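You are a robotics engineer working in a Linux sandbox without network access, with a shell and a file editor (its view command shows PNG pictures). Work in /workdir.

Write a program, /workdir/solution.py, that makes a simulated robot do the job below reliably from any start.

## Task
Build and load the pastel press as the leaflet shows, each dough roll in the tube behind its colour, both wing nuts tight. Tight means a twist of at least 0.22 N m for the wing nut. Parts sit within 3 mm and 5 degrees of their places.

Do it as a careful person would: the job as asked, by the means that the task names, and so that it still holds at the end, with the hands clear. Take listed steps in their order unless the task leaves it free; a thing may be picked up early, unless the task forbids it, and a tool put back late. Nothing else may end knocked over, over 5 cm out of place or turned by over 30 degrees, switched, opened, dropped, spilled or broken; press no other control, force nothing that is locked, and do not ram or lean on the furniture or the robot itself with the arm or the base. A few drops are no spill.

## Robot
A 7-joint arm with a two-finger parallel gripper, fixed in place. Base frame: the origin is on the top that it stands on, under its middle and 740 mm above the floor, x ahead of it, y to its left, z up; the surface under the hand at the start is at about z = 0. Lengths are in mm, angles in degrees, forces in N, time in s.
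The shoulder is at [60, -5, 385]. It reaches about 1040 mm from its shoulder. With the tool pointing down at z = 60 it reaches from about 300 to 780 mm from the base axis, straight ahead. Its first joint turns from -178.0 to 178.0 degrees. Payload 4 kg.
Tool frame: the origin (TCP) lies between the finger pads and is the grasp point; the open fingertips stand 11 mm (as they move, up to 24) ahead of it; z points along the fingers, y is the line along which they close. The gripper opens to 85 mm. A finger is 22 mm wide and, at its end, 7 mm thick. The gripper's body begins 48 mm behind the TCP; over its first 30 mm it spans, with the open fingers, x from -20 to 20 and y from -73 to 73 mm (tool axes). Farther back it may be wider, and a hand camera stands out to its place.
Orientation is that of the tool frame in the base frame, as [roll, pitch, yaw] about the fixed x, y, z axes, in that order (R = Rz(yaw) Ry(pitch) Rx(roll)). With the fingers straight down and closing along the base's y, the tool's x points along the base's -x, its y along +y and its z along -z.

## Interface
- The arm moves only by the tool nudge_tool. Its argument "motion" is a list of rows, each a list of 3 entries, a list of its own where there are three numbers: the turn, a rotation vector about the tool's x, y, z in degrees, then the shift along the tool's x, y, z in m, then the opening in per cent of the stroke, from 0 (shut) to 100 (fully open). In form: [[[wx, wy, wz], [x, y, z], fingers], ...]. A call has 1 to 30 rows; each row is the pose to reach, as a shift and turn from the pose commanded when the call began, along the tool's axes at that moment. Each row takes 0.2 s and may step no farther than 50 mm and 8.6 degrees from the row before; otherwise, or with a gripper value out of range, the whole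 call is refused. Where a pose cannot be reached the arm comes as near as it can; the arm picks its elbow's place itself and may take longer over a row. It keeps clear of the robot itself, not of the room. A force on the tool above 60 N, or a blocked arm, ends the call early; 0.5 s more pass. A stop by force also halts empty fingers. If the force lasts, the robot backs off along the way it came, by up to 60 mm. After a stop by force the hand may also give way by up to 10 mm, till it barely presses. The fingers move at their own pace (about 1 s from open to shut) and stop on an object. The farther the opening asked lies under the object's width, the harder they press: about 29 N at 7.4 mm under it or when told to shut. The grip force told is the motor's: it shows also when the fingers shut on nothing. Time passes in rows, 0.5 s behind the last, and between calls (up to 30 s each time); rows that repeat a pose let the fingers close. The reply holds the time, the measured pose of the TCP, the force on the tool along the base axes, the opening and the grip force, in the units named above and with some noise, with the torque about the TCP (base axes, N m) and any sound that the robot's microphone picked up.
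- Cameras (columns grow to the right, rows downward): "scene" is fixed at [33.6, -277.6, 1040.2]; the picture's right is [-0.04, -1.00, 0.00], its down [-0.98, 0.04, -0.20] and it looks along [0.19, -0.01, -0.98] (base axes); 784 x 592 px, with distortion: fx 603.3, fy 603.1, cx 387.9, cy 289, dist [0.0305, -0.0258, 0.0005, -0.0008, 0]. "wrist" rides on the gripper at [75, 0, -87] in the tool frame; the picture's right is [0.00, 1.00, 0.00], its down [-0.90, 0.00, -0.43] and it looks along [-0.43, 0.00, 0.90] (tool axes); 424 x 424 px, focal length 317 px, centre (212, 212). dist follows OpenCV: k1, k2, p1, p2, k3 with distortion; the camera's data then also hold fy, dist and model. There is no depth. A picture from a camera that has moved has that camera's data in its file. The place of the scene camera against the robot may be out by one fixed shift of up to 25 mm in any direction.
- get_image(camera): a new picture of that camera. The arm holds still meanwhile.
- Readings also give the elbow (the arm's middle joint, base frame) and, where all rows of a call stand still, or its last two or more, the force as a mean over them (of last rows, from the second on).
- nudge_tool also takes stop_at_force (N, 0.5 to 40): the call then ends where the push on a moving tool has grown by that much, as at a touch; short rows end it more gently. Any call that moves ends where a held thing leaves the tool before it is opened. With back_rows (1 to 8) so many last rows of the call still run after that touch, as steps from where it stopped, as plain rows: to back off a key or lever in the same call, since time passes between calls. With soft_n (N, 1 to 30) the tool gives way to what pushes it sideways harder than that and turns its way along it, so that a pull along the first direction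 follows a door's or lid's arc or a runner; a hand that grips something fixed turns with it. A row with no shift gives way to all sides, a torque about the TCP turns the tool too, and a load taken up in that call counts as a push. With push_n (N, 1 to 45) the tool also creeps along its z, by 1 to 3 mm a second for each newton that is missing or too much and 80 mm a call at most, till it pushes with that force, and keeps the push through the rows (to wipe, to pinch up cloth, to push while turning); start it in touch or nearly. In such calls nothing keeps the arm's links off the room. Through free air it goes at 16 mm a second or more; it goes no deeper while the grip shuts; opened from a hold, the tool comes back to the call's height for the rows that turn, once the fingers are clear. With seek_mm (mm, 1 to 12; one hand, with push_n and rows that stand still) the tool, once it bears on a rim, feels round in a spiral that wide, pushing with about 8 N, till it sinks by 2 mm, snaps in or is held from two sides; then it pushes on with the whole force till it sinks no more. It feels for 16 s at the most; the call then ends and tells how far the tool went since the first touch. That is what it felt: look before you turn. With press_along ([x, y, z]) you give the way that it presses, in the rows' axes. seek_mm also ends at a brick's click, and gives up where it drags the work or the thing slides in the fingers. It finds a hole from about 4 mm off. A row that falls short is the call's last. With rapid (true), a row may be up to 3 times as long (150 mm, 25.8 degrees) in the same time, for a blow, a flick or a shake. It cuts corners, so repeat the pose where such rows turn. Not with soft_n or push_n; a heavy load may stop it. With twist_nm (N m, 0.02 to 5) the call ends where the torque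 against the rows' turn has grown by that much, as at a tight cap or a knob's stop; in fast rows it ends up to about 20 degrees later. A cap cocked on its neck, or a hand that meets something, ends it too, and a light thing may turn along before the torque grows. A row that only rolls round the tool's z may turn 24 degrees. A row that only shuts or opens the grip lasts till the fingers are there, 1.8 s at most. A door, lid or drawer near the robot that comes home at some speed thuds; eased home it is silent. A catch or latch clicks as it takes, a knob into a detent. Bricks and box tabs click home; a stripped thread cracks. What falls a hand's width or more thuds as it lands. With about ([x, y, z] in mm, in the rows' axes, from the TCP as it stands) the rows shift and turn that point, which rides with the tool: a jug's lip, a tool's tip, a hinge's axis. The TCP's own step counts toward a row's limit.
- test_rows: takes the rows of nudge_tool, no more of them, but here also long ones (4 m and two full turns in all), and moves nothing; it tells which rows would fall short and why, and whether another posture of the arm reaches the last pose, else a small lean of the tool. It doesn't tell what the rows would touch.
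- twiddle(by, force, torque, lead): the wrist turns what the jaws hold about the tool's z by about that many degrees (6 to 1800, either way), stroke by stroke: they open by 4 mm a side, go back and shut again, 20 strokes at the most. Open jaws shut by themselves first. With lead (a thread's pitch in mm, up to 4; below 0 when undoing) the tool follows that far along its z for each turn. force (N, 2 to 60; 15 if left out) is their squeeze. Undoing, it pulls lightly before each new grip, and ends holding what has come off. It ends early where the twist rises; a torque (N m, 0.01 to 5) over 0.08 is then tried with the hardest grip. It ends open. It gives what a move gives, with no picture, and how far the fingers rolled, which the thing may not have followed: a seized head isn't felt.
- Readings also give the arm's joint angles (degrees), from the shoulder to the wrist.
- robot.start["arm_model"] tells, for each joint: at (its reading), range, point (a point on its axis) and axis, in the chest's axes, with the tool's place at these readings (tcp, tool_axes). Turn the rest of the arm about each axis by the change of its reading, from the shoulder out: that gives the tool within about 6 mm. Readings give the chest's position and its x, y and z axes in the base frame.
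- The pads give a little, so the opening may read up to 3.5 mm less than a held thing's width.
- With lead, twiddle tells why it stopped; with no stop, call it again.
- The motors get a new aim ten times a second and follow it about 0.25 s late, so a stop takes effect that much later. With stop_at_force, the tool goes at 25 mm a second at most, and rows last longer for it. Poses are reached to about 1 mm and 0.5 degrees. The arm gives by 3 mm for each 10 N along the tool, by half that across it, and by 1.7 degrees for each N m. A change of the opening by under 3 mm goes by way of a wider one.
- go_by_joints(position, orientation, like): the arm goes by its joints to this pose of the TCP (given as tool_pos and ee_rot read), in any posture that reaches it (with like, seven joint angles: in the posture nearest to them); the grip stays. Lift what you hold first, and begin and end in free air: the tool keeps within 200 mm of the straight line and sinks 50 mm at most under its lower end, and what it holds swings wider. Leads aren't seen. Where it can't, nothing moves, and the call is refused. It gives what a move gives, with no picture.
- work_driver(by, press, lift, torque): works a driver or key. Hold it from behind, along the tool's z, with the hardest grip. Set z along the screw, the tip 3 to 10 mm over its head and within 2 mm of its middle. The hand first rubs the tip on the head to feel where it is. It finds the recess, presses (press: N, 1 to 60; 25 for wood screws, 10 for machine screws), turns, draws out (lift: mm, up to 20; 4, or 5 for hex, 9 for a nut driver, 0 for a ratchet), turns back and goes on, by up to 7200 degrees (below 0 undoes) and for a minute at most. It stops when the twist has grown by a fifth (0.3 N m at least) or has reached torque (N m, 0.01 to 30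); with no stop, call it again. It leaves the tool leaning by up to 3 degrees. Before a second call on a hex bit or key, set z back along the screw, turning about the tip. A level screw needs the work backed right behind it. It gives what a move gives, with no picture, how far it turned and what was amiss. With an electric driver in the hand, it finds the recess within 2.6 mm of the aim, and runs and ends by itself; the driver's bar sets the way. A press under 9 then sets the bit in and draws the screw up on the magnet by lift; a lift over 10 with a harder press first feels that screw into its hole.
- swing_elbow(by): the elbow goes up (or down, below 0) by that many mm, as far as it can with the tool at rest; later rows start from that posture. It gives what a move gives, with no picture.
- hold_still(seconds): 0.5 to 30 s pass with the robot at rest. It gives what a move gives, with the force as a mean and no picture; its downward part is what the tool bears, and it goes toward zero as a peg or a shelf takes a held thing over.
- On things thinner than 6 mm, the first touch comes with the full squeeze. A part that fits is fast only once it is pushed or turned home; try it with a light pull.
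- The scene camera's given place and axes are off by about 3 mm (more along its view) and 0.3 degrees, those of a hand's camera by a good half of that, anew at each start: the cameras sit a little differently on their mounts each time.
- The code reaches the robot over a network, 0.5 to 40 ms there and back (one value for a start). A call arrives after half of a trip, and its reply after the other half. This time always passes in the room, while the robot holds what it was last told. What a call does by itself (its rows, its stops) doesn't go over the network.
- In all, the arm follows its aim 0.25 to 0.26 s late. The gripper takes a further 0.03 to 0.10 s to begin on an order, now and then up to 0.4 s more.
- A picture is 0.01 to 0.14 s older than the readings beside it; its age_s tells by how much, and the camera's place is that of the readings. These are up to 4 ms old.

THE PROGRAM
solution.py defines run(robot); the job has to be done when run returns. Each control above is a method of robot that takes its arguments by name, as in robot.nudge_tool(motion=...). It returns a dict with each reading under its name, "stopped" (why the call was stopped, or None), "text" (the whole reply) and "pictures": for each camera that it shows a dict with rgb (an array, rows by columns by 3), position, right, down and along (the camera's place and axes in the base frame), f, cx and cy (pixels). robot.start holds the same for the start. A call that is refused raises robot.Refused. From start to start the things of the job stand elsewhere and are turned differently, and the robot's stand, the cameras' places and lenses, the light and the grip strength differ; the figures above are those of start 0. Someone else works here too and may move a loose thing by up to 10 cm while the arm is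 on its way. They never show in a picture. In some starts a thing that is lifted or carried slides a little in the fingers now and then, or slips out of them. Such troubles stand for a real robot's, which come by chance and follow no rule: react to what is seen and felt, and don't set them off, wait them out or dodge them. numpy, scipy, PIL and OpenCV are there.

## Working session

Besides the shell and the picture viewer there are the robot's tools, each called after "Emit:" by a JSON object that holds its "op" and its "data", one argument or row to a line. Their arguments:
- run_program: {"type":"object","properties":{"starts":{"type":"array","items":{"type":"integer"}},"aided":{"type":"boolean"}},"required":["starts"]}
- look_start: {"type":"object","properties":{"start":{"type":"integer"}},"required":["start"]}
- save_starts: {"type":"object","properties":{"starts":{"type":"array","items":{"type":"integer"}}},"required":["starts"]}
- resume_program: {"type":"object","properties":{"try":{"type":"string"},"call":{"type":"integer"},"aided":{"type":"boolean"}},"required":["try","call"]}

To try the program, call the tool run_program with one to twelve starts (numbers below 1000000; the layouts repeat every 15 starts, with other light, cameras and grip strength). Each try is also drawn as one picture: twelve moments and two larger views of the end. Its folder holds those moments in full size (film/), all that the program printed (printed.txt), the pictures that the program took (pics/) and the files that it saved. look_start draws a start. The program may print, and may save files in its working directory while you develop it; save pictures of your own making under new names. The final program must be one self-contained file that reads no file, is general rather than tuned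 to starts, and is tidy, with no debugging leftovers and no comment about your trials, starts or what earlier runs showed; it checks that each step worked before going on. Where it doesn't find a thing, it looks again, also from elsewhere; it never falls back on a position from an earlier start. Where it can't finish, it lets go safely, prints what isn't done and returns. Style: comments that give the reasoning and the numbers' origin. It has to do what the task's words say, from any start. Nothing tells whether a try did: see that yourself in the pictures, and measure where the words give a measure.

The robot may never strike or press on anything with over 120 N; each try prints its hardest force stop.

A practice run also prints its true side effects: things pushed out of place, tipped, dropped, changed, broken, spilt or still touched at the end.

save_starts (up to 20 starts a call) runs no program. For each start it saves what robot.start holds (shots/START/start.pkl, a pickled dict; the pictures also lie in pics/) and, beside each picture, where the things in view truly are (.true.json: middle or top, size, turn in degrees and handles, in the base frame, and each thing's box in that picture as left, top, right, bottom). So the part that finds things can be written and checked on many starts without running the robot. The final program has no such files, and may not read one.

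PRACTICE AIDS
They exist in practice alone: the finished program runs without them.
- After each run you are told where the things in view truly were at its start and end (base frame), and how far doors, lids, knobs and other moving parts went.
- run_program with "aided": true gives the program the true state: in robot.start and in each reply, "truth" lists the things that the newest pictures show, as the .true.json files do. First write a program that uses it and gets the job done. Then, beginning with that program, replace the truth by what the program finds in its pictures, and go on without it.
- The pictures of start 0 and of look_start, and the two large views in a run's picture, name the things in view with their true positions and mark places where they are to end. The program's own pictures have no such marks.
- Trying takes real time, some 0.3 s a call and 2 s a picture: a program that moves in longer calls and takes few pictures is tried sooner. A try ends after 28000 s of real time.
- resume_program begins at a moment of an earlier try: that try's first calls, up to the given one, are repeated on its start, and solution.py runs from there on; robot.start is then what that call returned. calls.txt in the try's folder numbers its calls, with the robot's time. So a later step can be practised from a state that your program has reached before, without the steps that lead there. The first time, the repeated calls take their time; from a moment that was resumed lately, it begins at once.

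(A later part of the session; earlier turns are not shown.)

```bash
cd /workdir && cp old/solution_021.py solution.py; for s in 106 109 115; do echo == $s; grep -v "^ \[" runs/024_start$s/notes.txt | grep -B9 -m1 TROUBLE | cut -c1-125; done; grep -h "60 N\|stopped by" runs/024_start114/log.txt | grep -v stop_at_force | cut -c1-330
```

```text
== 106
143 t458 hover wing nut 0.63 [  -0.01   -0.13    0.07   -0.45   -0.01 -179.79] T?
143 t458 -- wing nut 109.53 False [[  0.     0.87   0.5 ]
146 t476 hover wing nut 0.62 [  0.19   0.13  -0.1   -0.03  -0.01 179.99] T?
146 t476 -- wing nut 109.53 False [[  0.     0.87   0.5 ]
149 t497 hover wing nut 0.60 [  0.01  -0.03  -0.01  -0.31   0.01 179.85] T?
149 t497 -- wing nut 109.53 False [[  0.     0.87   0.5 ]
152 t517 hover wing nut 0.63 [  -0.23   -0.05    0.03   -0.25   -0.01 -179.88] T?
152 t517 -- wing nut 109.53 False [[  0.     0.87   0.5 ]
155 t538 hover wing nut 0.64 [  0.06   0.05   0.05  -0.2   -0.   179.91] T?
155 t538 TROUBLE no good grip is to be had on the wing nut 
== 109
135 t439 hover wing nut 0.54 [  0.1   -0.18  -0.28  -3.62  -0.   178.27] T?
135 t439 -- wing nut 108.54 False [[  0.     1.     0.  ]
139 t461 hover wing nut 0.51 [  -0.02    0.1     0.07   -3.87    0.   -178.15] T?
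139 t461 -- wing nut 110.43 False [[  0.     0.87   0.5 ]
143 t486 hover wing nut 0.57 [  0.17  -0.1   -0.19  -3.76   0.   178.2 ] T?
143 t486 -- wing nut 108.55 False [[  0.     1.     0.  ]
147 t510 hover wing nut 0.52 [  -0.18    0.06    0.47   -3.41   -0.   -178.37] T?
147 t510 -- wing nut 110.45 False [[  0.     0.87   0.5 ]
151 t535 hover wing nut 0.53 [  0.21  -0.18  -0.33  -3.88  -0.   178.14] T?
151 t535 TROUBLE no good grip is to be had on the wing nut 
== 115
138 t433 hover wing nut 0.61 [  -0.07   -0.04    0.14   -0.36   -0.01 -179.83] T?
138 t433 -- wing nut 112.01 False [[  0.     0.87   0.5 ]
141 t453 hover wing nut 0.63 [  0.37   0.09  -0.1   -0.61  -0.   179.72] T?
141 t453 -- wing nut 112.01 False [[  0.     0.87   0.5 ]
144 t472 hover wing nut 0.60 [  -0.58    0.22   -0.06   -0.7     0.01 -179.67] T?
144 t472 -- wing nut 112.00 False [[  0.     0.87   0.5 ]
147 t493 hover wing nut 0.60 [   0.2    -0.4     0.15   -0.64   -0.   -179.7 ] T?
147 t493 -- wing nut 112.01 False [[  0.     0.87   0.5 ]
150 t514 hover wing nut 0.61 [  0.22   0.2   -0.2   -0.04  -0.   179.98] T?
150 t514 TROUBLE no good grip is to be had on the wing nut 
50 nudge_tool {'rows': 18, 'last': [[-36.0, 1.6, -21.6], [1.82, -32.4, 144.97], 16.5]} => t: 151.5 | tool_pos: [314.9, 363.4, 120.1] | ee_rot: [115.8, 21.9, 118.1] | contact_force: [-1.4, 0.4, -0.4] | wrist_torque: [0.0, -0.02, 0.06] | grip_width: 22.3 | finger_force: 29.7 | joint angles: [92.0, 68.8, -0.9, 132.7, 112.7, 74.2, -
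51 nudge_tool {'rows': 30, 'last': [[68.4, -22.6, 74.3], [14.93, -38.76, 48.32], 16.5]} => t: 158.3 | tool_pos: [342.7, 369.8, 64.9] | ee_rot: [180.0, -0.3, 47.1] | contact_force: [0.0, -0.6, -0.7] | mean force: [-0.12, 0.0, -0.81] | wrist_torque: [0.02, 0.0, -0.02] | grip_width: 22.3 | finger_force: 29.8 | joint angles: [38.0, 
52 nudge_tool {'rows': 3, 'last': [[0.0, -0.3, -0.1], [-0.57, -0.57, 1.81], 16.5]} => t: 159.4 | tool_pos: [341.3, 370.2, 62.6] | ee_rot: [180.0, -0.2, 47.1] | contact_force: [0.1, -0.4, -1.1] | mean force: [0.0, 0.26, -0.47] | wrist_torque: [-0.01, 0.02, 0.0] | grip_width: 22.3 | finger_force: 30.3 | joint angles: [38.3, 53.2, 
56 nudge_tool {'rows': 2, 'last': [[0.0, 0.0, 0.0], [0.0, 0.0, 0.0], 36.8]} => t: 165.7 | tool_pos: [341.8, 370.1, 34.6] | ee_rot: [179.9, 0.1, 47.5] | contact_force: [0.7, 0.7, -0.6] | mean force: [0.1, 0.15, 0.08] | wrist_torque: [0.01, -0.01, -0.03] | grip_width: 30.6 | finger_force: 0.0 | joint angles: [39.7, 56.5, -20.0, 10
57 nudge_tool {'rows': 6, 'last': [[-0.0, -0.0, -0.0], [-0.0, -0.0, -45.0], 36.8]} => t: 167.4 | tool_pos: [342.7, 370.1, 78.7] | ee_rot: [179.9, 0.1, 47.4] | contact_force: [-0.9, 0.3, 0.0] | mean force: [0.18, -0.01, 0.09] | wrist_torque: [0.01, 0.01, -0.04] | grip_width: 30.6 | finger_force: 0.1 | joint angles: [37.5, 51.6, -
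58 nudge_tool {'rows': 6, 'last': [[0.0, 0.0, 0.0], [0.0, 0.0, -45.0], 36.8]} => t: 169.1 | tool_pos: [340.5, 370.7, 124.4] | ee_rot: [179.9, 0.1, 47.5] | contact_force: [-0.1, 0.2, 0.0] | mean force: [-0.07, -0.18, 0.18] | wrist_torque: [0.02, 0.01, 0.02] | grip_width: 30.6 | finger_force: 0.1 | joint angles: [35.8, 46.6, -26.5
59 nudge_tool {'rows': 2, 'last': [[0.0, 0.0, 0.0], [0.0, 0.0, 0.0], 68.2]} => t: 170.5 | tool_pos: [340.5, 370.7, 124.3] | ee_rot: [179.9, 0.1, 47.5] | contact_force: [-0.4, 0.3, -0.1] | mean force: [-0.05, -0.04, 0.21] | wrist_torque: [-0.01, 0.01, -0.02] | grip_width: 58.0 | finger_force: 0.2 | joint angles: [35.8, 46.6, -26.
60 nudge_tool {'rows': 7, 'last': [[-0.0, 0.0, 0.0], [-0.21, 0.21, -118.16], 68.2]} => t: 172.4 | tool_pos: [342.1, 369.7, 243.0] | ee_rot: [179.9, 0.1, 47.4] | contact_force: [-0.1, 0.0, -0.4] | mean force: [0.04, -0.36, 0.54] | wrist_torque: [-0.01, 0.0, 0.02] | grip_width: 58.0 | finger_force: 0.0 | joint angles: [30.6, 35.9,
61 go_by_joints {'position': [np.float64(341.78), np.float64(369.9), np.float64(242.89207456898762)], 'orientation': [np.float64(179.9), np.float64(0.1000000000000065), np.float64(47.41519999999998)], 'like': [np.float64(52.6899253084424), np.float64(31.128620623585746), np.float64(0.0), np.float64(96.63838164596118), np.float64
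62 nudge_tool {'rows': 8, 'last': [[0.0, 0.1, -26.3], [42.46, -208.51, 13.59], 68.2]} => t: 176.8 | tool_pos: [217.5, 543.2, 227.4] | ee_rot: [179.8, -0.1, 73.7] | contact_force: [-0.1, 0.0, -0.2] | mean force: [-0.17, 0.28, 0.13] | wrist_torque: [0.01, -0.01, 0.01] | grip_width: 58.0 | finger_force: 0.1 | joint angles: [69.7, 4
65 nudge_tool {'rows': 2, 'last': [[0.0, 0.0, 0.0], [0.0, 0.0, 0.0], 15.3]} => t: 181.9 | tool_pos: [216.9, 542.0, 164.7] | ee_rot: [-179.8, 0.2, 74.1] | contact_force: [0.6, -0.5, 0.4] | mean force: [-0.16, 0.0, 0.17] | wrist_torque: [0.0, -0.04, -0.02] | grip_width: 13.3 | finger_force: 0.1 | joint angles: [69.5, 48.9, -7.6, 7
66 nudge_tool {'rows': 2, 'last': [[0.0, 0.0, 0.0], [0.0, 0.0, 0.0], 68.2]} => t: 183.5 | tool_pos: [216.9, 542.0, 164.7] | ee_rot: [-179.8, 0.2, 74.1] | contact_force: [-0.2, 0.1, 0.2] | mean force: [0.01, 0.09, -0.2] | wrist_torque: [0.02, 0.01, 0.0] | grip_width: 58.3 | finger_force: 0.1 | joint angles: [69.5, 48.9, -7.6, 78.
67 nudge_tool {'rows': 6, 'last': [[0.0, 0.0, 0.0], [0.15, 0.25, -44.09], 68.2]} => t: 185.2 | tool_pos: [218.0, 541.0, 209.9] | ee_rot: [-179.8, 0.2, 74.1] | contact_force: [-0.5, 0.7, -0.1] | mean force: [-0.08, 0.13, 0.41] | wrist_torque: [0.0, 0.01, -0.01] | grip_width: 58.3 | finger_force: 0.1 | joint angles: [69.1, 45.3, -
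68 nudge_tool {'rows': 2, 'last': [[0.0, 0.0, 0.0], [0.0, 0.0, 0.0], 68.2]} => t: 186.2 | tool_pos: [217.9, 540.9, 209.7] | ee_rot: [-179.8, 0.2, 74.1] | contact_force: [0.6, 0.1, 0.7] | mean force: [0.08, -0.14, -0.06] | wrist_torque: [0.02, 0.03, -0.01] | grip_width: 58.3 | finger_force: 0.0 | joint angles: [69.1, 45.3, -8.2, 
69 nudge_tool {'rows': 7, 'last': [[-0.1, 0.1, 8.0], [-176.38, 50.87, -19.29], 68.2]} => t: 188.1 | tool_pos: [216.0, 358.4, 226.1] | ee_rot: [179.8, 0.0, 66.2] | contact_force: [0.7, -0.1, -0.2] | mean force: [0.09, -0.54, -0.32] | wrist_torque: [0.01, -0.01, -0.01] | grip_width: 58.3 | finger_force: 0.1 | joint angles: [60.6, 
72 nudge_tool {'rows': 2, 'last': [[0.0, 0.0, 0.0], [0.0, 0.0, 0.0], 15.3]} => t: 193.3 | tool_pos: [219.4, 358.2, 165.3] | ee_rot: [-179.9, -0.1, 65.9] | contact_force: [-0.2, 0.7, 0.1] | mean force: [-0.09, 0.23, -0.12] | wrist_torque: [-0.01, -0.02, 0.03] | grip_width: 12.6 | finger_force: 0.9 | joint angles: [61.7, 32.4, -5.
73 nudge_tool {'rows': 2, 'last': [[0.0, 0.0, 0.0], [0.0, 0.0, 0.0], 68.2]} => t: 194.8 | tool_pos: [219.5, 358.2, 165.2] | ee_rot: [-179.9, -0.1, 65.9] | contact_force: [1.0, 1.0, 0.1] | mean force: [0.04, -0.12, 0.09] | wrist_torque: [0.01, 0.0, 0.03] | grip_width: 58.3 | finger_force: 0.0 | joint angles: [61.6, 32.5, -5.6, 11
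74 nudge_tool {'rows': 6, 'last': [[-0.1, -0.1, 0.0], [-0.5, -1.51, -43.51], 68.2]} => t: 196.5 | tool_pos: [218.7, 359.2, 209.6] | ee_rot: [-179.9, -0.1, 65.9] | contact_force: [-0.2, -0.7, -0.1] | mean force: [-0.2, -0.07, 0.3] | wrist_torque: [-0.04, -0.02, 0.01] | grip_width: 58.3 | finger_force: 0.1 | joint angles: [61.0, 2
75 nudge_tool {'rows': 6, 'last': [[-1.4, 25.4, 5.8], [13.99, 82.89, -69.97], 68.2]} => t: 198.4 | tool_pos: [299.9, 336.8, 279.4] | ee_rot: [-179.9, -25.2, 59.9] | contact_force: [-0.3, -1.0, -0.2] | mean force: [0.17, 0.02, 0.4] | wrist_torque: [0.0, 0.0, -0.03] | grip_width: 58.3 | finger_force: 0.2 | joint angles: [41.4, 11.
77 nudge_tool {'rows': 11, 'last': [[25.8, 0.1, -54.2], [-147.88, 68.2, -69.95], 68.2]} => t: 201.3 | tool_pos: [274.6, 161.8, 278.9] | ee_rot: [179.8, -25.5, 120.0] | contact_force: [0.1, 0.2, 0.1] | mean force: [-0.06, -0.17, 0.42] | wrist_torque: [0.02, -0.02, 0.01] | grip_width: 58.3 | finger_force: 0.0 | joint angles: [-43.
79 go_by_joints {'position': [np.float64(275.0266607634585), np.float64(161.72428463307457), np.float64(278.8742102361704)], 'orientation': [np.float64(179.839999995038), np.float64(-25.499999995612047), np.float64(119.99999999999322)], 'like': [np.float64(9.194499563146195), np.float64(11.079467153349352), np.float64(0.0), np.f
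80 nudge_tool {'rows': 11, 'last': [[13.0, 0.1, -27.0], [236.99, 166.04, 113.68], 68.2]} => t: 207.8 | tool_pos: [286.1, 471.6, 278.8] | ee_rot: [-180.0, -25.3, 149.9] | contact_force: [0.8, -0.5, -1.2] | mean force: [-0.27, 0.42, -0.16] | wrist_torque: [-0.01, 0.0, -0.02] | grip_width: 58.3 | finger_force: 0.1 | joint angles: [
82 nudge_tool {'rows': 11, 'last': [[-25.8, 0.1, 54.1], [148.82, 234.15, 71.25], 68.2]} => t: 210.7 | tool_pos: [262.0, 757.4, 278.2] | ee_rot: [-180.0, -25.5, 90.1] | contact_force: [0.3, -0.3, -0.2] | mean force: [-0.1, 0.84, 0.21] | wrist_torque: [-0.02, 0.02, 0.05] | grip_width: 58.3 | finger_force: 0.0 | joint angles: [75.8
84 nudge_tool {'rows': 7, 'last': [[12.9, 0.0, -27.0], [3.54, -185.19, 1.65], 68.2]} => t: 212.7 | tool_pos: [75.2, 759.7, 279.9] | ee_rot: [179.9, -25.6, 120.1] | contact_force: [0.0, -0.1, 0.0] | mean force: [-0.3, 0.03, 0.01] | wrist_torque: [0.02, -0.02, 0.01] | grip_width: 58.3 | finger_force: 0.0 | joint angles: [83.5, 54.
86 nudge_tool {'rows': 10, 'last': [[13.0, -0.1, -27.0], [-230.65, -133.09, -109.54], 68.2]} => t: 215.4 | tool_pos: [88.9, 474.9, 278.2] | ee_rot: [179.9, -25.5, 149.9] | contact_force: [0.5, -0.5, 0.0] | mean force: [-0.23, -0.74, 0.14] | wrist_torque: [0.02, 0.01, 0.0] | grip_width: 58.3 | finger_force: 0.0 | joint angles: [6
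88 nudge_tool {'rows': 9, 'last': [[0.1, 0.0, -0.1], [-144.86, -182.42, -69.63], 68.2]} => t: 217.9 | tool_pos: [136.8, 237.1, 277.8] | ee_rot: [-179.9, -25.6, 149.7] | contact_force: [0.3, -0.2, -0.5] | mean force: [0.03, -0.8, -0.35] | wrist_torque: [-0.03, -0.01, 0.01] | grip_width: 58.3 | finger_force: 0.1 | joint angles: [2
90 nudge_tool {'rows': 11, 'last': [[-25.8, -0.0, 54.0], [7.42, 200.02, 33.97], 68.2]} => t: 220.8 | tool_pos: [217.8, 420.6, 251.3] | ee_rot: [179.9, -25.4, 89.9] | contact_force: [0.0, -0.8, 0.3] | mean force: [0.34, 0.22, -0.02] | wrist_torque: [0.02, -0.02, 0.0] | grip_width: 58.3 | finger_force: 0.2 | joint angles: [57.4, 1
92 nudge_tool {'rows': 9, 'last': [[10.8, -25.7, 37.2], [46.72, 85.58, 45.43], 68.2]} => t: 223.3 | tool_pos: [303.0, 480.0, 228.9] | ee_rot: [-162.7, 6.5, 57.3] | contact_force: [0.1, 0.2, -0.8] | mean force: [0.02, -0.26, 0.56] | wrist_torque: [0.0, 0.01, -0.02] | grip_width: 58.3 | finger_force: 0.1 | joint angles: [61.6, 45.
94 nudge_tool {'rows': 12, 'last': [[-24.8, -13.0, -61.3], [-31.98, -126.22, 39.86], 68.2]} => t: 226.4 | tool_pos: [175.7, 526.1, 231.7] | ee_rot: [179.9, 10.5, 119.9] | contact_force: [0.8, -0.5, -0.7] | mean force: [-0.27, 0.37, -0.01] | wrist_torque: [0.03, -0.01, 0.0] | grip_width: 58.3 | finger_force: 0.1 | joint angles: [
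96 nudge_tool {'rows': 2, 'last': [[0.0, 0.0, 0.0], [0.0, 0.0, 0.0], 42.4]} => t: 237.1 | tool_pos: [175.4, 527.0, 231.7] | ee_rot: [179.9, 10.5, 119.8] | contact_force: [0.8, 0.4, 0.4] | mean force: [-0.01, -0.01, -0.07] | wrist_torque: [-0.01, 0.01, 0.0] | grip_width: 36.0 | finger_force: 0.0 | joint angles: [86.7, 45.8, 10.5,
97 nudge_tool {'rows': 18, 'last': [[6.7, 9.0, 72.3], [-190.28, 67.82, 169.76], 42.4]} => t: 241.2 | tool_pos: [340.6, 370.6, 99.9] | ee_rot: [180.0, 0.1, 47.3] | contact_force: [-0.1, 0.3, -0.1] | mean force: [-0.06, 0.02, -0.37] | wrist_torque: [0.03, -0.01, 0.01] | grip_width: 36.0 | finger_force: 0.0 | joint angles: [65.3, 4
99 nudge_tool {'rows': 4, 'last': [[-0.0, 0.1, -0.1], [1.0, 1.26, 20.37], 42.4]} => t: 242.7 | tool_pos: [343.4, 370.8, 80.2] | ee_rot: [180.0, 0.1, 47.3] | contact_force: [0.1, 0.1, -0.3] | mean force: [0.14, -0.15, -0.29] | wrist_torque: [-0.02, -0.01, 0.0] | grip_width: 36.0 | finger_force: 0.0 | joint angles: [64.9, 49.4, 19
102 nudge_tool {'rows': 2, 'last': [[0.0, 0.0, 0.0], [0.0, 0.0, 0.0], 16.5]} => t: 248.8 | tool_pos: [343.3, 371.1, 34.1] | ee_rot: [180.0, 0.1, 47.3] | contact_force: [-0.4, -0.1, 0.5] | mean force: [0.27, 0.04, -0.11] | wrist_torque: [-0.02, 0.0, -0.01] | grip_width: 22.1 | finger_force: 29.9 | joint angles: [62.7, 54.8, 15.6,
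105 nudge_tool {'rows': 18, 'last': [[0.1, 0.0, -26.4], [42.39, -209.67, -140.67], 16.5]} => t: 255.2 | tool_pos: [217.9, 544.0, 202.8] | ee_rot: [179.9, -0.1, 73.9] | contact_force: [0.9, 0.1, -0.7] | mean force: [-0.31, 0.45, -0.29] | wrist_torque: [0.02, 0.0, 0.02] | grip_width: 22.1 | finger_force: 30.4 | joint angles: [83.8
107 nudge_tool {'rows': 3, 'last': [[0.1, -0.1, 0.1], [0.05, 0.37, 8.15], 16.5]} => t: 256.7 | tool_pos: [218.3, 544.6, 195.1] | ee_rot: [179.9, -0.1, 73.9] | contact_force: [0.0, -0.8, 0.0] | mean force: [-0.17, -0.04, -0.38] | wrist_torque: [0.02, 0.01, -0.02] | grip_width: 22.1 | finger_force: 29.7 | joint angles: [83.7, 46.7
108 nudge_tool {'rows': 7, 'last': [[-0.0, -0.0, -97.5], [0.0, 0.0, 0.0], 16.5]} => t: 258.7 | tool_pos: [218.2, 543.6, 194.9] | ee_rot: [179.9, -0.2, 171.1] | contact_force: [-0.1, -0.2, -0.5] | mean force: [0.15, -0.17, -0.56] | wrist_torque: [-0.01, 0.02, 0.03] | grip_width: 22.1 | finger_force: 30.6 | joint angles: [49.6, 56
109 nudge_tool {'rows': 7, 'last': [[-0.0, -0.0, -97.8], [0.0, 0.0, 0.0], 16.5]} => t: 261.2 | tool_pos: [217.6, 543.5, 194.8] | ee_rot: [179.9, -0.2, -91.0] | contact_force: [-0.2, -0.2, -0.3] | mean force: [0.22, 0.24, -0.02] | wrist_torque: [-0.01, 0.02, -0.01] | grip_width: 22.1 | finger_force: 30.7 | joint angles: [42.8, 73
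110 nudge_tool {'rows': 3, 'last': [[0.1, -0.4, 0.3], [2.71, -0.16, 5.15], 16.5]} => t: 262.4 | tool_pos: [218.1, 541.2, 189.6] | ee_rot: [-179.8, 0.4, -91.1] | contact_force: [0.0, -1.1, -0.7] | mean force: [-0.12, 0.15, -0.47] | wrist_torque: [0.04, 0.0, -0.03] | grip_width: 22.1 | finger_force: 29.9 | joint angles: [42.1, 74.
113 nudge_tool {'push_n': 4, 'twist_nm': 0.15, 'rows': 12, 'last': [[0.0, 0.0, 128.0], [0.0, 0.0, 0.0], 16.5]} => t: 270.5 | tool_pos: [216.3, 542.5, 170.4] | ee_rot: [179.6, -0.6, 141.0] | contact_force: [-2.0, 3.5, 5.6] | mean force: [-2.56, 3.16, 3.36] | wrist_torque: [0.02, 0.07, 0.01] | grip_width: 22.1 | finger_force: 29.5
114 nudge_tool {'push_n': 4, 'twist_nm': 0.15, 'rows': 12, 'last': [[0.0, 0.0, 128.0], [0.0, 0.0, 0.0], 16.5]} => t: 274.7 | tool_pos: [217.8, 541.9, 169.5] | ee_rot: [-179.2, -0.1, 12.8] | contact_force: [-2.6, 3.9, 0.7] | mean force: [-1.08, 3.19, 3.12] | wrist_torque: [-0.01, -0.05, 0.03] | grip_width: 22.1 | finger_force: 30
115 nudge_tool {'push_n': 4, 'twist_nm': 0.15, 'rows': 12, 'last': [[0.0, 0.0, 128.0], [0.0, 0.0, 0.0], 16.5]} => t: 279.0 | tool_pos: [216.6, 540.9, 168.8] | ee_rot: [179.6, 0.5, -115.2] | contact_force: [-2.7, 0.4, 3.4] | mean force: [-3.03, 0.54, 3.86] | wrist_torque: [-0.05, -0.02, 0.03] | grip_width: 22.1 | finger_force: 30
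116 nudge_tool {'rows': 3, 'last': [[0.0, 0.0, 0.0], [-0.0, -0.0, -1.5], 16.5]} => t: 280.1 | tool_pos: [216.6, 540.9, 168.8] | ee_rot: [179.6, 0.5, -115.3] | contact_force: [-3.4, 1.4, 2.1] | mean force: [-2.55, 1.27, 1.93] | wrist_torque: [0.0, 0.0, -0.03] | grip_width: 22.1 | finger_force: 29.9 | joint angles: [85.2, 48.6, 21
118 nudge_tool {'rows': 2, 'last': [[0.0, 0.0, 0.0], [0.0, 0.0, 0.0], 36.6]} => t: 282.9 | tool_pos: [218.3, 540.4, 169.2] | ee_rot: [179.6, 0.5, -115.3] | contact_force: [-0.3, -0.4, -0.4] | mean force: [-0.03, 0.03, 0.11] | wrist_torque: [-0.01, 0.01, 0.01] | grip_width: 30.8 | finger_force: 0.0 | joint angles: [88.1, 49.4, 27
119 nudge_tool {'rows': 6, 'last': [[-0.0, 0.0, 0.0], [0.0, -0.0, -45.0], 36.6]} => t: 284.6 | tool_pos: [217.9, 539.7, 213.2] | ee_rot: [179.6, 0.5, -115.3] | contact_force: [-0.3, -0.4, -0.1] | mean force: [0.01, 0.06, -0.05] | wrist_torque: [0.02, -0.01, -0.01] | grip_width: 30.8 | finger_force: 0.0 | joint angles: [90.7, 46.
120 nudge_tool {'rows': 7, 'last': [[-0.0, -0.0, -94.5], [0.0, 0.0, 0.0], 36.6]} => t: 286.8 | tool_pos: [218.2, 539.9, 214.1] | ee_rot: [-179.7, 0.0, -20.7] | contact_force: [0.0, 0.1, 0.6] | mean force: [0.25, -0.2, 0.41] | wrist_torque: [0.02, -0.01, 0.01] | grip_width: 30.8 | finger_force: 0.1 | joint angles: [58.5, 47.7, -2
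121 nudge_tool {'rows': 7, 'last': [[-0.0, -0.0, -94.5], [0.0, 0.0, 0.0], 36.6]} => t: 289.1 | tool_pos: [217.8, 540.3, 213.9] | ee_rot: [-179.8, -0.3, 73.8] | contact_force: [0.5, -0.1, 1.0] | mean force: [0.37, -0.12, 0.49] | wrist_torque: [0.0, -0.01, 0.02] | grip_width: 30.8 | finger_force: 0.0 | joint angles: [43.9, 63.2, -
122 nudge_tool {'rows': 2, 'last': [[0.0, 0.0, 0.0], [0.0, 0.0, 0.0], 42.4]} => t: 290.4 | tool_pos: [217.7, 540.3, 213.8] | ee_rot: [-179.8, -0.3, 73.8] | contact_force: [-0.9, -0.2, 0.2] | mean force: [0.01, -0.22, 0.22] | wrist_torque: [0.0, 0.01, 0.01] | grip_width: 36.1 | finger_force: 0.1 | joint angles: [43.9, 63.2, -69.1
123 nudge_tool {'rows': 4, 'last': [[0.0, 0.0, -0.0], [0.17, -0.11, -32.46], 42.4]} => t: 291.8 | tool_pos: [217.4, 539.3, 246.7] | ee_rot: [-179.8, -0.3, 73.8] | contact_force: [-0.1, 0.3, 0.6] | mean force: [0.04, -0.02, 0.26] | wrist_torque: [0.02, -0.02, -0.01] | grip_width: 36.1 | finger_force: 0.0 | joint angles: [44.1, 60
124 go_by_joints {'position': [np.float64(217.57999999999998), np.float64(539.9), np.float64(246.4352701833308)], 'orientation': [np.float64(-179.8), np.float64(-0.29999999999999405), np.float64(73.79999999999998)], 'like': [np.float64(73.53993849652691), np.float64(41.89368836694968), np.float64(0.0), np.float64(74.965791975658
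125 nudge_tool {'rows': 15, 'last': [[-0.2, -0.2, 37.0], [-30.28, -216.23, 154.83], 42.4]} => t: 299.1 | tool_pos: [1.0, 573.6, 92.3] | ee_rot: [-179.8, 0.1, 36.7] | contact_force: [-0.6, -0.8, -0.1] | mean force: [0.08, -0.29, -0.34] | wrist_torque: [-0.02, 0.04, 0.0] | grip_width: 36.1 | finger_force: 0.1 | joint angles: [99.6
127 nudge_tool {'rows': 4, 'last': [[-0.1, 0.0, 1.0], [-0.13, 0.96, 20.53], 42.4]} => t: 300.6 | tool_pos: [2.2, 570.6, 72.3] | ee_rot: [179.9, -0.3, 35.9] | contact_force: [-0.2, 0.3, -0.6] | mean force: [0.11, 0.12, -0.23] | wrist_torque: [0.02, 0.01, 0.01] | grip_width: 36.1 | finger_force: 0.1 | joint angles: [100.0, 57.8, 7
130 nudge_tool {'rows': 2, 'last': [[0.0, 0.0, 0.0], [0.0, 0.0, 0.0], 16.5]} => t: 306.5 | tool_pos: [0.6, 571.6, 27.0] | ee_rot: [-180.0, 0.2, 35.9] | contact_force: [0.7, -0.6, 2.8] | mean force: [-0.05, -0.73, 1.8] | wrist_torque: [-0.03, -0.02, 0.02] | grip_width: 22.1 | finger_force: 30.3 | joint angles: [99.3, 62.7, 6.8, 7
133 nudge_tool {'rows': 21, 'last': [[-0.0, -0.0, -30.0], [50.79, 300.45, -147.91], 16.5]} => t: 313.5 | tool_pos: [217.8, 357.9, 202.9] | ee_rot: [179.9, -0.1, 65.8] | contact_force: [0.1, 0.3, -1.5] | mean force: [0.18, -0.3, -0.54] | wrist_torque: [0.03, 0.0, 0.02] | grip_width: 22.1 | finger_force: 30.8 | joint angles: [65.8
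135 nudge_tool {'rows': 3, 'last': [[-0.0, -0.1, -0.0], [-0.38, 0.04, 7.9], 16.5]} => t: 314.9 | tool_pos: [217.6, 358.2, 195.1] | ee_rot: [179.9, 0.0, 65.8] | contact_force: [-1.2, 0.4, -1.1] | mean force: [0.22, 0.21, -0.87] | wrist_torque: [0.01, -0.05, 0.01] | grip_width: 22.1 | finger_force: 30.1 | joint angles: [65.8, 28.5
136 nudge_tool {'rows': 7, 'last': [[-0.0, -0.0, -97.5], [0.0, 0.0, 0.0], 16.5]} => t: 316.9 | tool_pos: [217.9, 357.6, 194.1] | ee_rot: [-179.9, 0.0, 163.2] | contact_force: [-0.7, -0.4, -0.1] | mean force: [0.4, 0.09, -0.18] | wrist_torque: [0.0, 0.05, -0.02] | grip_width: 22.1 | finger_force: 29.7 | joint angles: [24.5, 49.3,
137 nudge_tool {'rows': 7, 'last': [[-0.0, -0.0, -97.6], [0.0, 0.0, 0.0], 16.5]} => t: 319.5 | tool_pos: [218.5, 357.4, 194.6] | ee_rot: [179.8, 0.1, -99.2] | contact_force: [-0.7, 0.2, -0.6] | mean force: [0.03, 0.28, -0.61] | wrist_torque: [0.01, 0.04, 0.01] | grip_width: 22.1 | finger_force: 30.6 | joint angles: [20.5, 66.6, 
138 nudge_tool {'rows': 3, 'last': [[0.1, -0.2, -0.1], [-0.81, -0.08, 5.07], 16.5]} => t: 320.6 | tool_pos: [218.2, 357.3, 189.1] | ee_rot: [179.8, 0.1, -99.3] | contact_force: [-0.3, 1.0, -1.1] | mean force: [0.24, 0.02, -0.44] | wrist_torque: [-0.03, 0.03, 0.01] | grip_width: 22.1 | finger_force: 30.3 | joint angles: [20.7, 67
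141 nudge_tool {'push_n': 4, 'twist_nm': 0.15, 'rows': 12, 'last': [[0.0, 0.0, 128.0], [0.0, 0.0, 0.0], 16.5]} => t: 328.6 | tool_pos: [218.5, 357.7, 170.9] | ee_rot: [179.9, 0.0, 132.9] | contact_force: [0.1, 0.2, 2.9] | mean force: [-0.49, -0.18, 3.42] | wrist_torque: [0.0, -0.04, 0.02] | grip_width: 22.1 | finger_force: 30.3 
142 nudge_tool {'push_n': 4, 'twist_nm': 0.15, 'rows': 12, 'last': [[0.0, 0.0, 128.0], [0.0, 0.0, 0.0], 16.5]} => t: 332.8 | tool_pos: [217.9, 358.3, 170.4] | ee_rot: [180.0, -0.1, 4.9] | contact_force: [-2.4, -0.9, 2.8] | mean force: [-2.97, -1.12, 3.24] | wrist_torque: [-0.05, 0.02, 0.03] | grip_width: 22.1 | finger_force: 31.
143 nudge_tool {'push_n': 4, 'twist_nm': 0.15, 'rows': 12, 'last': [[0.0, 0.0, 128.0], [0.0, 0.0, 0.0], 16.5]} => t: 337.1 | tool_pos: [218.4, 358.5, 169.9] | ee_rot: [180.0, 0.4, -123.1] | contact_force: [-1.0, -0.1, 2.4] | mean force: [-0.49, -0.74, 3.28] | wrist_torque: [0.04, 0.0, 0.0] | grip_width: 22.1 | finger_force: 30.2
144 nudge_tool {'rows': 3, 'last': [[0.0, 0.0, 0.0], [-0.0, -0.0, -1.5], 16.5]} => t: 338.2 | tool_pos: [218.4, 358.5, 169.9] | ee_rot: [180.0, 0.3, -123.0] | contact_force: [-1.0, -0.1, 0.8] | mean force: [-0.53, 0.25, 0.58] | wrist_torque: [0.04, 0.04, -0.02] | grip_width: 22.1 | finger_force: 30.4 | joint angles: [76.9, 31.8,
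146 nudge_tool {'rows': 2, 'last': [[0.0, 0.0, 0.0], [0.0, 0.0, 0.0], 36.6]} => t: 340.9 | tool_pos: [218.4, 358.5, 169.9] | ee_rot: [-179.9, 0.3, -122.9] | contact_force: [0.4, -0.7, 0.4] | mean force: [-0.06, -0.14, -0.11] | wrist_torque: [-0.01, -0.01, -0.01] | grip_width: 30.9 | finger_force: 0.1 | joint angles: [81.7, 32.4,
147 nudge_tool {'rows': 6, 'last': [[-0.0, -0.0, -0.0], [-0.0, 0.0, -45.0], 36.6]} => t: 342.6 | tool_pos: [219.2, 357.2, 214.5] | ee_rot: [-179.9, 0.3, -122.9] | contact_force: [0.0, 0.8, -0.2] | mean force: [0.14, -0.17, 0.21] | wrist_torque: [0.02, 0.02, 0.05] | grip_width: 30.9 | finger_force: 0.1 | joint angles: [88.5, 28.0
148 nudge_tool {'rows': 7, 'last': [[-0.0, -0.0, -94.5], [0.0, 0.0, 0.0], 36.6]} => t: 344.7 | tool_pos: [219.1, 357.9, 214.5] | ee_rot: [-179.9, -0.1, -28.3] | contact_force: [-0.3, 0.6, 0.2] | mean force: [-0.35, 0.18, 0.25] | wrist_torque: [-0.02, 0.03, -0.04] | grip_width: 30.9 | finger_force: 0.1 | joint angles: [47.4, 29.0
149 nudge_tool {'rows': 7, 'last': [[-0.0, -0.0, -94.5], [0.0, 0.0, 0.0], 36.6]} => t: 346.9 | tool_pos: [219.1, 358.4, 215.0] | ee_rot: [-180.0, -0.2, 66.2] | contact_force: [0.1, -0.1, 0.6] | mean force: [0.15, -0.16, 0.42] | wrist_torque: [0.03, 0.02, -0.01] | grip_width: 30.9 | finger_force: 0.0 | joint angles: [23.3, 47.0, 
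150 nudge_tool {'rows': 3, 'last': [[-0.0, 0.0, 0.0], [0.08, -0.0, -21.67], 36.6]} => t: 348.2 | tool_pos: [217.9, 358.0, 236.7] | ee_rot: [180.0, -0.2, 66.1] | contact_force: [1.1, -0.4, 0.3] | mean force: [-0.07, -0.46, 0.47] | wrist_torque: [0.02, 0.0, 0.02] | grip_width: 30.9 | finger_force: 0.0 | joint angles: [22.1, 45.0, 
151 nudge_tool {'rows': 2, 'last': [[0.0, 0.0, 0.0], [0.0, 0.0, 0.0], 0.0]} => t: 350.6 | tool_pos: [217.8, 357.9, 236.6] | ee_rot: [180.0, -0.2, 66.1] | contact_force: [0.0, -0.1, 0.4] | mean force: [-0.03, 0.17, -0.06] | wrist_torque: [-0.02, -0.02, -0.03] | grip_width: 0.1 | finger_force: 31.2 | joint angles: [22.1, 45.0, -70
152 nudge_tool {'rows': 3, 'last': [[-0.0, 0.0, 0.0], [0.04, 0.0, -10.69], 0.0]} => t: 351.7 | tool_pos: [219.0, 358.3, 247.0] | ee_rot: [180.0, -0.2, 66.1] | contact_force: [0.0, 0.6, -0.7] | mean force: [0.04, -0.21, 0.12] | wrist_torque: [-0.02, -0.05, 0.01] | grip_width: 0.1 | finger_force: 31.2 | joint angles: [21.5, 44.2, 
153 go_by_joints {'position': [np.float64(218.77200000000002), np.float64(358.2640000000001), np.float64(247.2198019390972)], 'orientation': [np.float64(180.0), np.float64(-0.2000000000000003), np.float64(66.13600000000001)], 'like': [np.float64(65.9968449331497), np.float64(22.779018374608548), np.float64(0.0), np.float64(110.6
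154 nudge_tool {'rows': 14, 'last': [[-0.0, -0.2, -23.8], [127.64, -191.19, 129.84], 0.0]} => t: 358.9 | tool_pos: [94.8, 552.7, 118.3] | ee_rot: [180.0, -0.1, 89.9] | contact_force: [0.4, 0.4, 0.2] | mean force: [0.15, 0.16, -0.55] | wrist_torque: [0.0, 0.02, 0.01] | grip_width: 0.1 | finger_force: 31.0 | joint angles: [82.9, 5
157 nudge_tool {'rows': 6, 'last': [[-0.0, 0.0, -0.0], [-0.09, 0.07, -45.0], 0.0]} => t: 367.6 | tool_pos: [96.1, 521.9, 98.2] | ee_rot: [180.0, -0.1, 89.9] | contact_force: [-0.6, -0.2, 0.9] | mean force: [-0.12, -0.26, 0.2] | wrist_torque: [-0.03, 0.0, 0.02] | grip_width: 0.1 | finger_force: 31.3 | joint angles: [82.3, 50.9, -
158 nudge_tool {'rows': 2, 'last': [[0.0, 0.0, 0.0], [0.0, 0.0, 0.0], 0.0]} => t: 369.9 | tool_pos: [96.1, 521.8, 98.0] | ee_rot: [180.0, -0.1, 89.9] | contact_force: [0.0, 0.0, 0.8] | mean force: [-0.06, -0.16, -0.12] | wrist_torque: [0.0, -0.01, 0.02] | grip_width: 0.1 | finger_force: 31.7 | joint angles: [82.3, 50.9, -5.9, 90
159 nudge_tool {'rows': 21, 'last': [[-1.3, 14.9, 9.9], [247.66, 98.2, -4.49], 0.0]} => t: 374.6 | tool_pos: [195.1, 769.5, 101.9] | ee_rot: [179.7, -15.0, 79.9] | contact_force: [-1.1, 0.4, 0.4] | mean force: [0.21, 0.08, -0.51] | wrist_torque: [-0.01, 0.01, -0.03] | grip_width: 0.1 | finger_force: 31.3 | joint angles: [78.9, 7
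162 nudge_tool {'rows': 6, 'last': [[0.0, 0.0, -0.0], [-0.06, -0.07, -45.0], 0.0]} => t: 383.2 | tool_pos: [190.1, 746.7, 83.3] | ee_rot: [-179.8, -14.9, 79.8] | contact_force: [-0.7, -0.4, 0.3] | mean force: [-0.04, -0.05, 0.61] | wrist_torque: [0.02, 0.01, 0.0] | grip_width: 0.1 | finger_force: 31.0 | joint angles: [78.4, 71.1
163 nudge_tool {'rows': 6, 'last': [[-0.0, 0.0, 0.0], [-0.05, -0.04, -45.0], 0.0]} => t: 385.0 | tool_pos: [187.9, 734.8, 126.5] | ee_rot: [-179.8, -14.8, 79.8] | contact_force: [-0.2, -0.2, -0.9] | mean force: [0.07, -0.15, 0.14] | wrist_torque: [0.0, 0.03, 0.01] | grip_width: 0.1 | finger_force: 31.7 | joint angles: [78.1, 65.
164 nudge_tool {'rows': 7, 'last': [[0.0, 0.0, 0.0], [28.96, -0.24, -109.0], 0.0]} => t: 386.9 | tool_pos: [188.1, 734.9, 238.8] | ee_rot: [-179.8, -14.8, 79.8] | contact_force: [0.1, -0.2, 0.4] | mean force: [0.1, -0.24, 0.29] | wrist_torque: [-0.02, -0.02, 0.0] | grip_width: 0.1 | finger_force: 31.8 | joint angles: [78.1, 58.9
```

```bash
cd /workdir && grep "TROUBLE\|travel short" runs/024_start114/notes.txt | cut -c1-200; for s in 108 111 113 118; do echo == $s; grep -v "^ \[" runs/024_start$s/notes.txt | sed -n '/LET FALL/,/TROUBLE/p' | grep "found\|hover\|closed\|set down\|inspect\|pulled" | cut -d' ' -f1,3- | sed 's/wing nut//; s/  */ /g' | cut -c1-75 | head -12; done; grep -h "pushed" runs/024*/notes.txt | cut -d' ' -f4- | sed 's/  */ /g' | cut -c1-60 | head -8
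```

```text
50 t152 travel short stopped in row 15: the force on the tool passed its limit at 60 N (the readings are from after the stop); the commanded pose is now the measured one [ 92.   68.8  -0.9 132.7 112.7
50 t152 TROUBLE in setup the arm was stopped in row 15: the force on the tool passed its limit at 60 N (the readings are from after the stop); the commanded pose is now the measured one
== 108
41 hover 0.65 [ 0.14 -0.44 -0.33 -0.01 0. 0.6 ] T?
45 closed 22.10 [0.13 0.16 0.27] [-0.15 0.81 0.67 -0. -0.2 -0.31]
== 111
39 hover 0.70 [ 0.19 -0.41 -0.26 0.01 0. -3.15] T?
42 hover 0.69 [-0.19 -0.13 -0.04 0. -0. 0.61] T?
46 closed 5.10 [-0.05 0.16 0.2 ] [ 0.9 0.21 0.85 0. -0.2 -0.14]
90 found 0.72 [456.42 219.04 7.83] yaw 167.90 tilt [0. 0.]
115 found 0.54 [359.86 415.71 10.94] yaw -9.78 tilt [ -9.73 -56.46]
118 hover 0.66 [-0.31 -0.26 -0.03 -0.01 -0. 0.93] T?
122 closed 21.90 [0.04 0.06 0.26] [-0.33 -0.18 -0.4 -0. 0.2 0.03]
137 pulled True 0.23
146 hover 0.67 [ -0.38 0.35 -0.1 0.2 -0.02 -180. ] T?
151 hover 0.65 [ 0.06 -0.06 -0.22 -0.29 -0.01 180. ] T?
156 hover 0.67 [ 0.17 -0.17 0.3 -0.05 -0. -180. ] T?
161 hover 0.63 [ -0.19 0.15 -0.14 -0.64 0.01 -180. ] T?
== 113
41 hover 0.64 [ 0.12 -0.01 0.02 0. 0. -2.92] T?
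47 hover 0.63 [-0.01 0.09 -0.07 0. -0. 0.02] T?
51 closed 22.30 [ 0.35 -0.11 0.21] [-0.44 -0.28 -0.29 0. -0.1 -0.32]
93 found 0.78 [ 379.03 -109.36 -0.24] yaw -54.20 tilt [-0. -0.]
93 found 0.56 [ 442.73 -239.27 18.24] yaw -170.80 tilt [-9.15 56.56]
96 hover 0.73 [ 0.03 -0.05 0.19 -0. -0. -0.01] T[-0.1 0.3 0. ] t0
100 closed 22.20 [ 0. -0.09 0.24] [-0.67 0.08 -0.42 0.1 0. -0.1 ]
117 pulled True -0.02
126 hover 0.40 [ -0.08 -0.18 -0.31 -4.18 -1.11 -179.94] T[-0.3 0.7 0.6] t90
135 hover 0.38 [ -0.17 -0.17 -0.28 -3.02 -0.81 -179.97] T?
142 hover 0.38 [ -0.72 0.23 -0.44 -2.93 -0.79 -179.97] T?
151 hover 0.39 [ -0.15 0.03 -0.57 -3.41 -0.91 -179.96] T?
== 118
36 hover 0.64 [-0.33 0.55 -0.17 -0.01 0. 3.44] T?
39 hover 0.64 [ 0.22 -0.01 0.01 0. 0. -0.09] T?
43 closed 22.20 [-0.08 -0.31 0.06] [-0.32 -0.02 -0.26 0. 0. 0.12]
85 found 0.74 [ -6.13 -422.06 0.48] yaw 45.54 tilt [-0. 0.]
85 found 0.51 [ 308.34 -389.57 24.12] yaw -28.11 tilt [-21.84 -40.89]
88 hover 0.65 [ 0.23 0.25 -0.62 0.01 -0. -0.84] T?
92 closed 22.10 [-0.14 -0.06 0.11] [ 0.23 0.07 -0.38 -0.1 -0.1 0. ]
107 pulled True -0.51
116 hover 0.67 [ 0.99 0.77 0.07 -4.75 0.01 177.71] T?
119 hover 0.66 [ -0.13 -0.32 -0.12 -0.06 0.01 -179.97] T?
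122 hover 0.68 [ -0.19 -0.06 0.12 -0.36 -0.01 -179.83] T?
125 hover 0.68 [ 0.31 0.32 -0.23 -0.3 -0.01 179.86] T?
[ 22.92 -19.36 -0.01] [ 0.26 -0.09 -0.21] None
[-6.16 29.59 0.24] [ 0.19 -0.54 0.19] None
[ 22.56 -18.36 -0.51] [0.31 0.21 0.01] None
[28.35 9.73 -0.55] [-0.34 0.05 0.4 ] None
[ 0.63 29.32 0.83] [-0.23 -0.04 0.07] None
[ -9.62 -28.28 0.54] [-0.13 0.19 -0.11] None
[-14.42 -25.04 -0.02] [ 0.04 -0.21 -0.23] None
[ -4.86 -28.85 -0.07] [0.46 0.4 0.43] None
```

```bash
cd /workdir; ls; ls src dev old runs; wc -l src/*; cmp solution.py old/solution_021.py && echo same; cat dev/build.sh; cat dev/t7.py
```

```text
__pycache__
dev
old
pics
runs
shots
solution.py
src
src_015
src_018
src_019
src_020
src_021
start0
v
dev:
b1.py
b2.py
b3.py
b4.py
base.py
build.sh
c1.py
cache
cam.py
cl.py
col.py
col2.py
crop.py
e1.py
e2.py
e3.py
e4.py
e5.py
e6.py
ends.py
exp1.py
exp2.py
f1.py
f10.py
f11.py
f12.py
f13.py
f14.py
f15.py
f1all.sh
f2.py
f3.py
f4.py
f5.py
f6.py
f7.py
f8.py
f9.py
fall.py
g1.py
g2.py
h1.py
j1.py
lay.py
lib.py
ln.py
ln2.py
ln3.py
ln4.py
ln5.py
ln6.py
ln7.py
log.py
mock.py
mock7.py
mont.py
n.sh
p1.py
p2.py
p2all.sh
p3.py
p4.py
p87.py
po.py
rect.py
replay.py
res.py
s1.py
s2.py
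sab.py
shape.py
sheet.py
sl.py
st
state.py
stress.py
sub.py
sv.py
t1.py
t2.py
t3.py
t4.py
t5.py
t6.py
t7.py
ver.py
why.py
xnut.py
z1.py

old:
80_job_draft.py
solution_021.py

runs:
002_start5
003_start0
004_start2
005_start5
006_start2
007_start2
008_start15
008_start16
008_start18
009_start17
009_start19
009_start20
009_start21
009_start22
009_start23
009_start24
009_start25
009_start26
009_start27
009_start28
009_start29
010_start2
011_start8
012_start8
013_start2
013_start4
013_start8
013_start9
014_start4
015_start1
015_start10
015_start11
015_start13
015_start2
015_start3
015_start4
015_start5
015_start6
015_start7
015_start8
015_start9
016_start30
016_start31
016_start33
016_start34
016_start35
016_start36
016_start37
016_start39
016_start40
016_start42
016_start43
016_start44
017_start45
017_start47
017_start50
017_start51
017_start52
017_start53
017_start55
017_start56
017_start58
017_start59
018_start45
018_start47
018_start50
018_start51
018_start52
018_start53
018_start55
018_start56
018_start58
018_start59
019_start60
019_start61
019_start62
019_start63
019_start64
019_start66
019_start67
019_start69
019_start72
019_start74
020_start75
020_start76
020_start78
020_start79
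020_start80
020_start81
020_start83
020_start84
020_start87
020_start89
021_start102
021_start104
021_start90
021_start91
021_start92
021_start93
021_start94
021_start95
021_start96
021_start97
022_start78
023_start89
024_start106
024_start108
024_start109
024_start111
024_start113
024_start114
024_start115
024_start118

src:
10_geometry.py
20_models.py
30_vision.py
40_kinematics.py
50_arm.py
55_room.py
60_finding.py
62_clutter.py
65_hand.py
70_looking.py
75_gripping.py
80_handling.py
82_sliding.py
85_nuts.py
90_job.py
   171 src/10_geometry.py
   197 src/20_models.py
   275 src/30_vision.py
    89 src/40_kinematics.py
   115 src/50_arm.py
   207 src/55_room.py
   323 src/60_finding.py
    43 src/62_clutter.py
   149 src/65_hand.py
   327 src/70_looking.py
   333 src/75_gripping.py
   181 src/80_handling.py
   162 src/82_sliding.py
   176 src/85_nuts.py
   176 src/90_job.py
  2924 total
same
#!/bin/bash
# build.sh [extra dev files]: solution.py from src; without extras it is the final file, free of the dev lines
cd /workdir
if [ $# -gt 0 ]; then cat src/[0-9]*.py "$@" > solution.py; else cat src/[0-9]*.py | grep -v '  #dev$' > solution.py; fi
python3 - <<'P'
import re
s=open('/workdir/solution.py').read()
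open('/workdir/solution.py','w').write(re.sub(r'\n{4,}','\n\n\n',s).rstrip('\n')+'\n')
P
python3 -m py_compile solution.py

# ---- development only: nuts are laid on their sides, to practise standing them up; then two pushes ----
def _run(robot):
    global MISHAPS_IN_A_ROW
    MISHAPS_IN_A_ROW=3
    job=Job(robot); job.read_the_leaflet(); job.steps=[job.steps[-1]]
    room,hand,arm=job.room,job.hand,job.arm
    rng=np.random.default_rng(int(robot.start['pictures']['scene']['rgb'].astype(int).sum()))
    Screwer.tighten=lambda *a:None
    try:
        for nut in [t for t in room.loose() if t.model is NUT]:
            for _ in range(3):
                job.planner.memory={}
                stop=list(islice(job.planner.spots(nut,*STANCES[NUT][0]),18))[-1 if rng.random()<0.5 else 0]
                grip=job.planner.plan(nut,stop)[1]
                if grip and job.handler.pick(nut,grip): break
            if not hand.held: continue
            for k in range(400):
                T=pose(stop.T[:3,3])@turn(Z,rng.uniform(0,360))@turn(X,rng.uniform(58,75))@turn(Z,rng.uniform(-35,35))@hand.grip
                T=shift(0,0,stop.T[2,3]+16-Load(50,nut,hand.grip).lowest(T))@T
                if room.free([T],Load(50,nut,hand.grip),10,slack=8) and room.way(arm.aim,T,hand.load(),32): break
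            hand.travel(T); arm.set_fingers(45); note('LET FALL',nut,nut.middle); hand.held=None; nut.T=stop.T; hand.rise(SAFE_LEVEL)
    except Trouble as e: note('TROUBLE in setup',e)
    for nut in [t for t in room.loose() if t.model is NUT]:
        if nut is not hand.held: room.forget(nut)
    job.recover(); job.do(); job.stand_clear(); print('undone:',job.undone())
    for m in (RAM,SLAB):
        try:
            t=[t for t in room.loose() if t.model is m][0]; note('before push',t,t.middle); job.slider.push_out(t); job.free_the_hand()
        except Trouble as e: note('TROUBLE in push',e)
    job.stand_clear()
```

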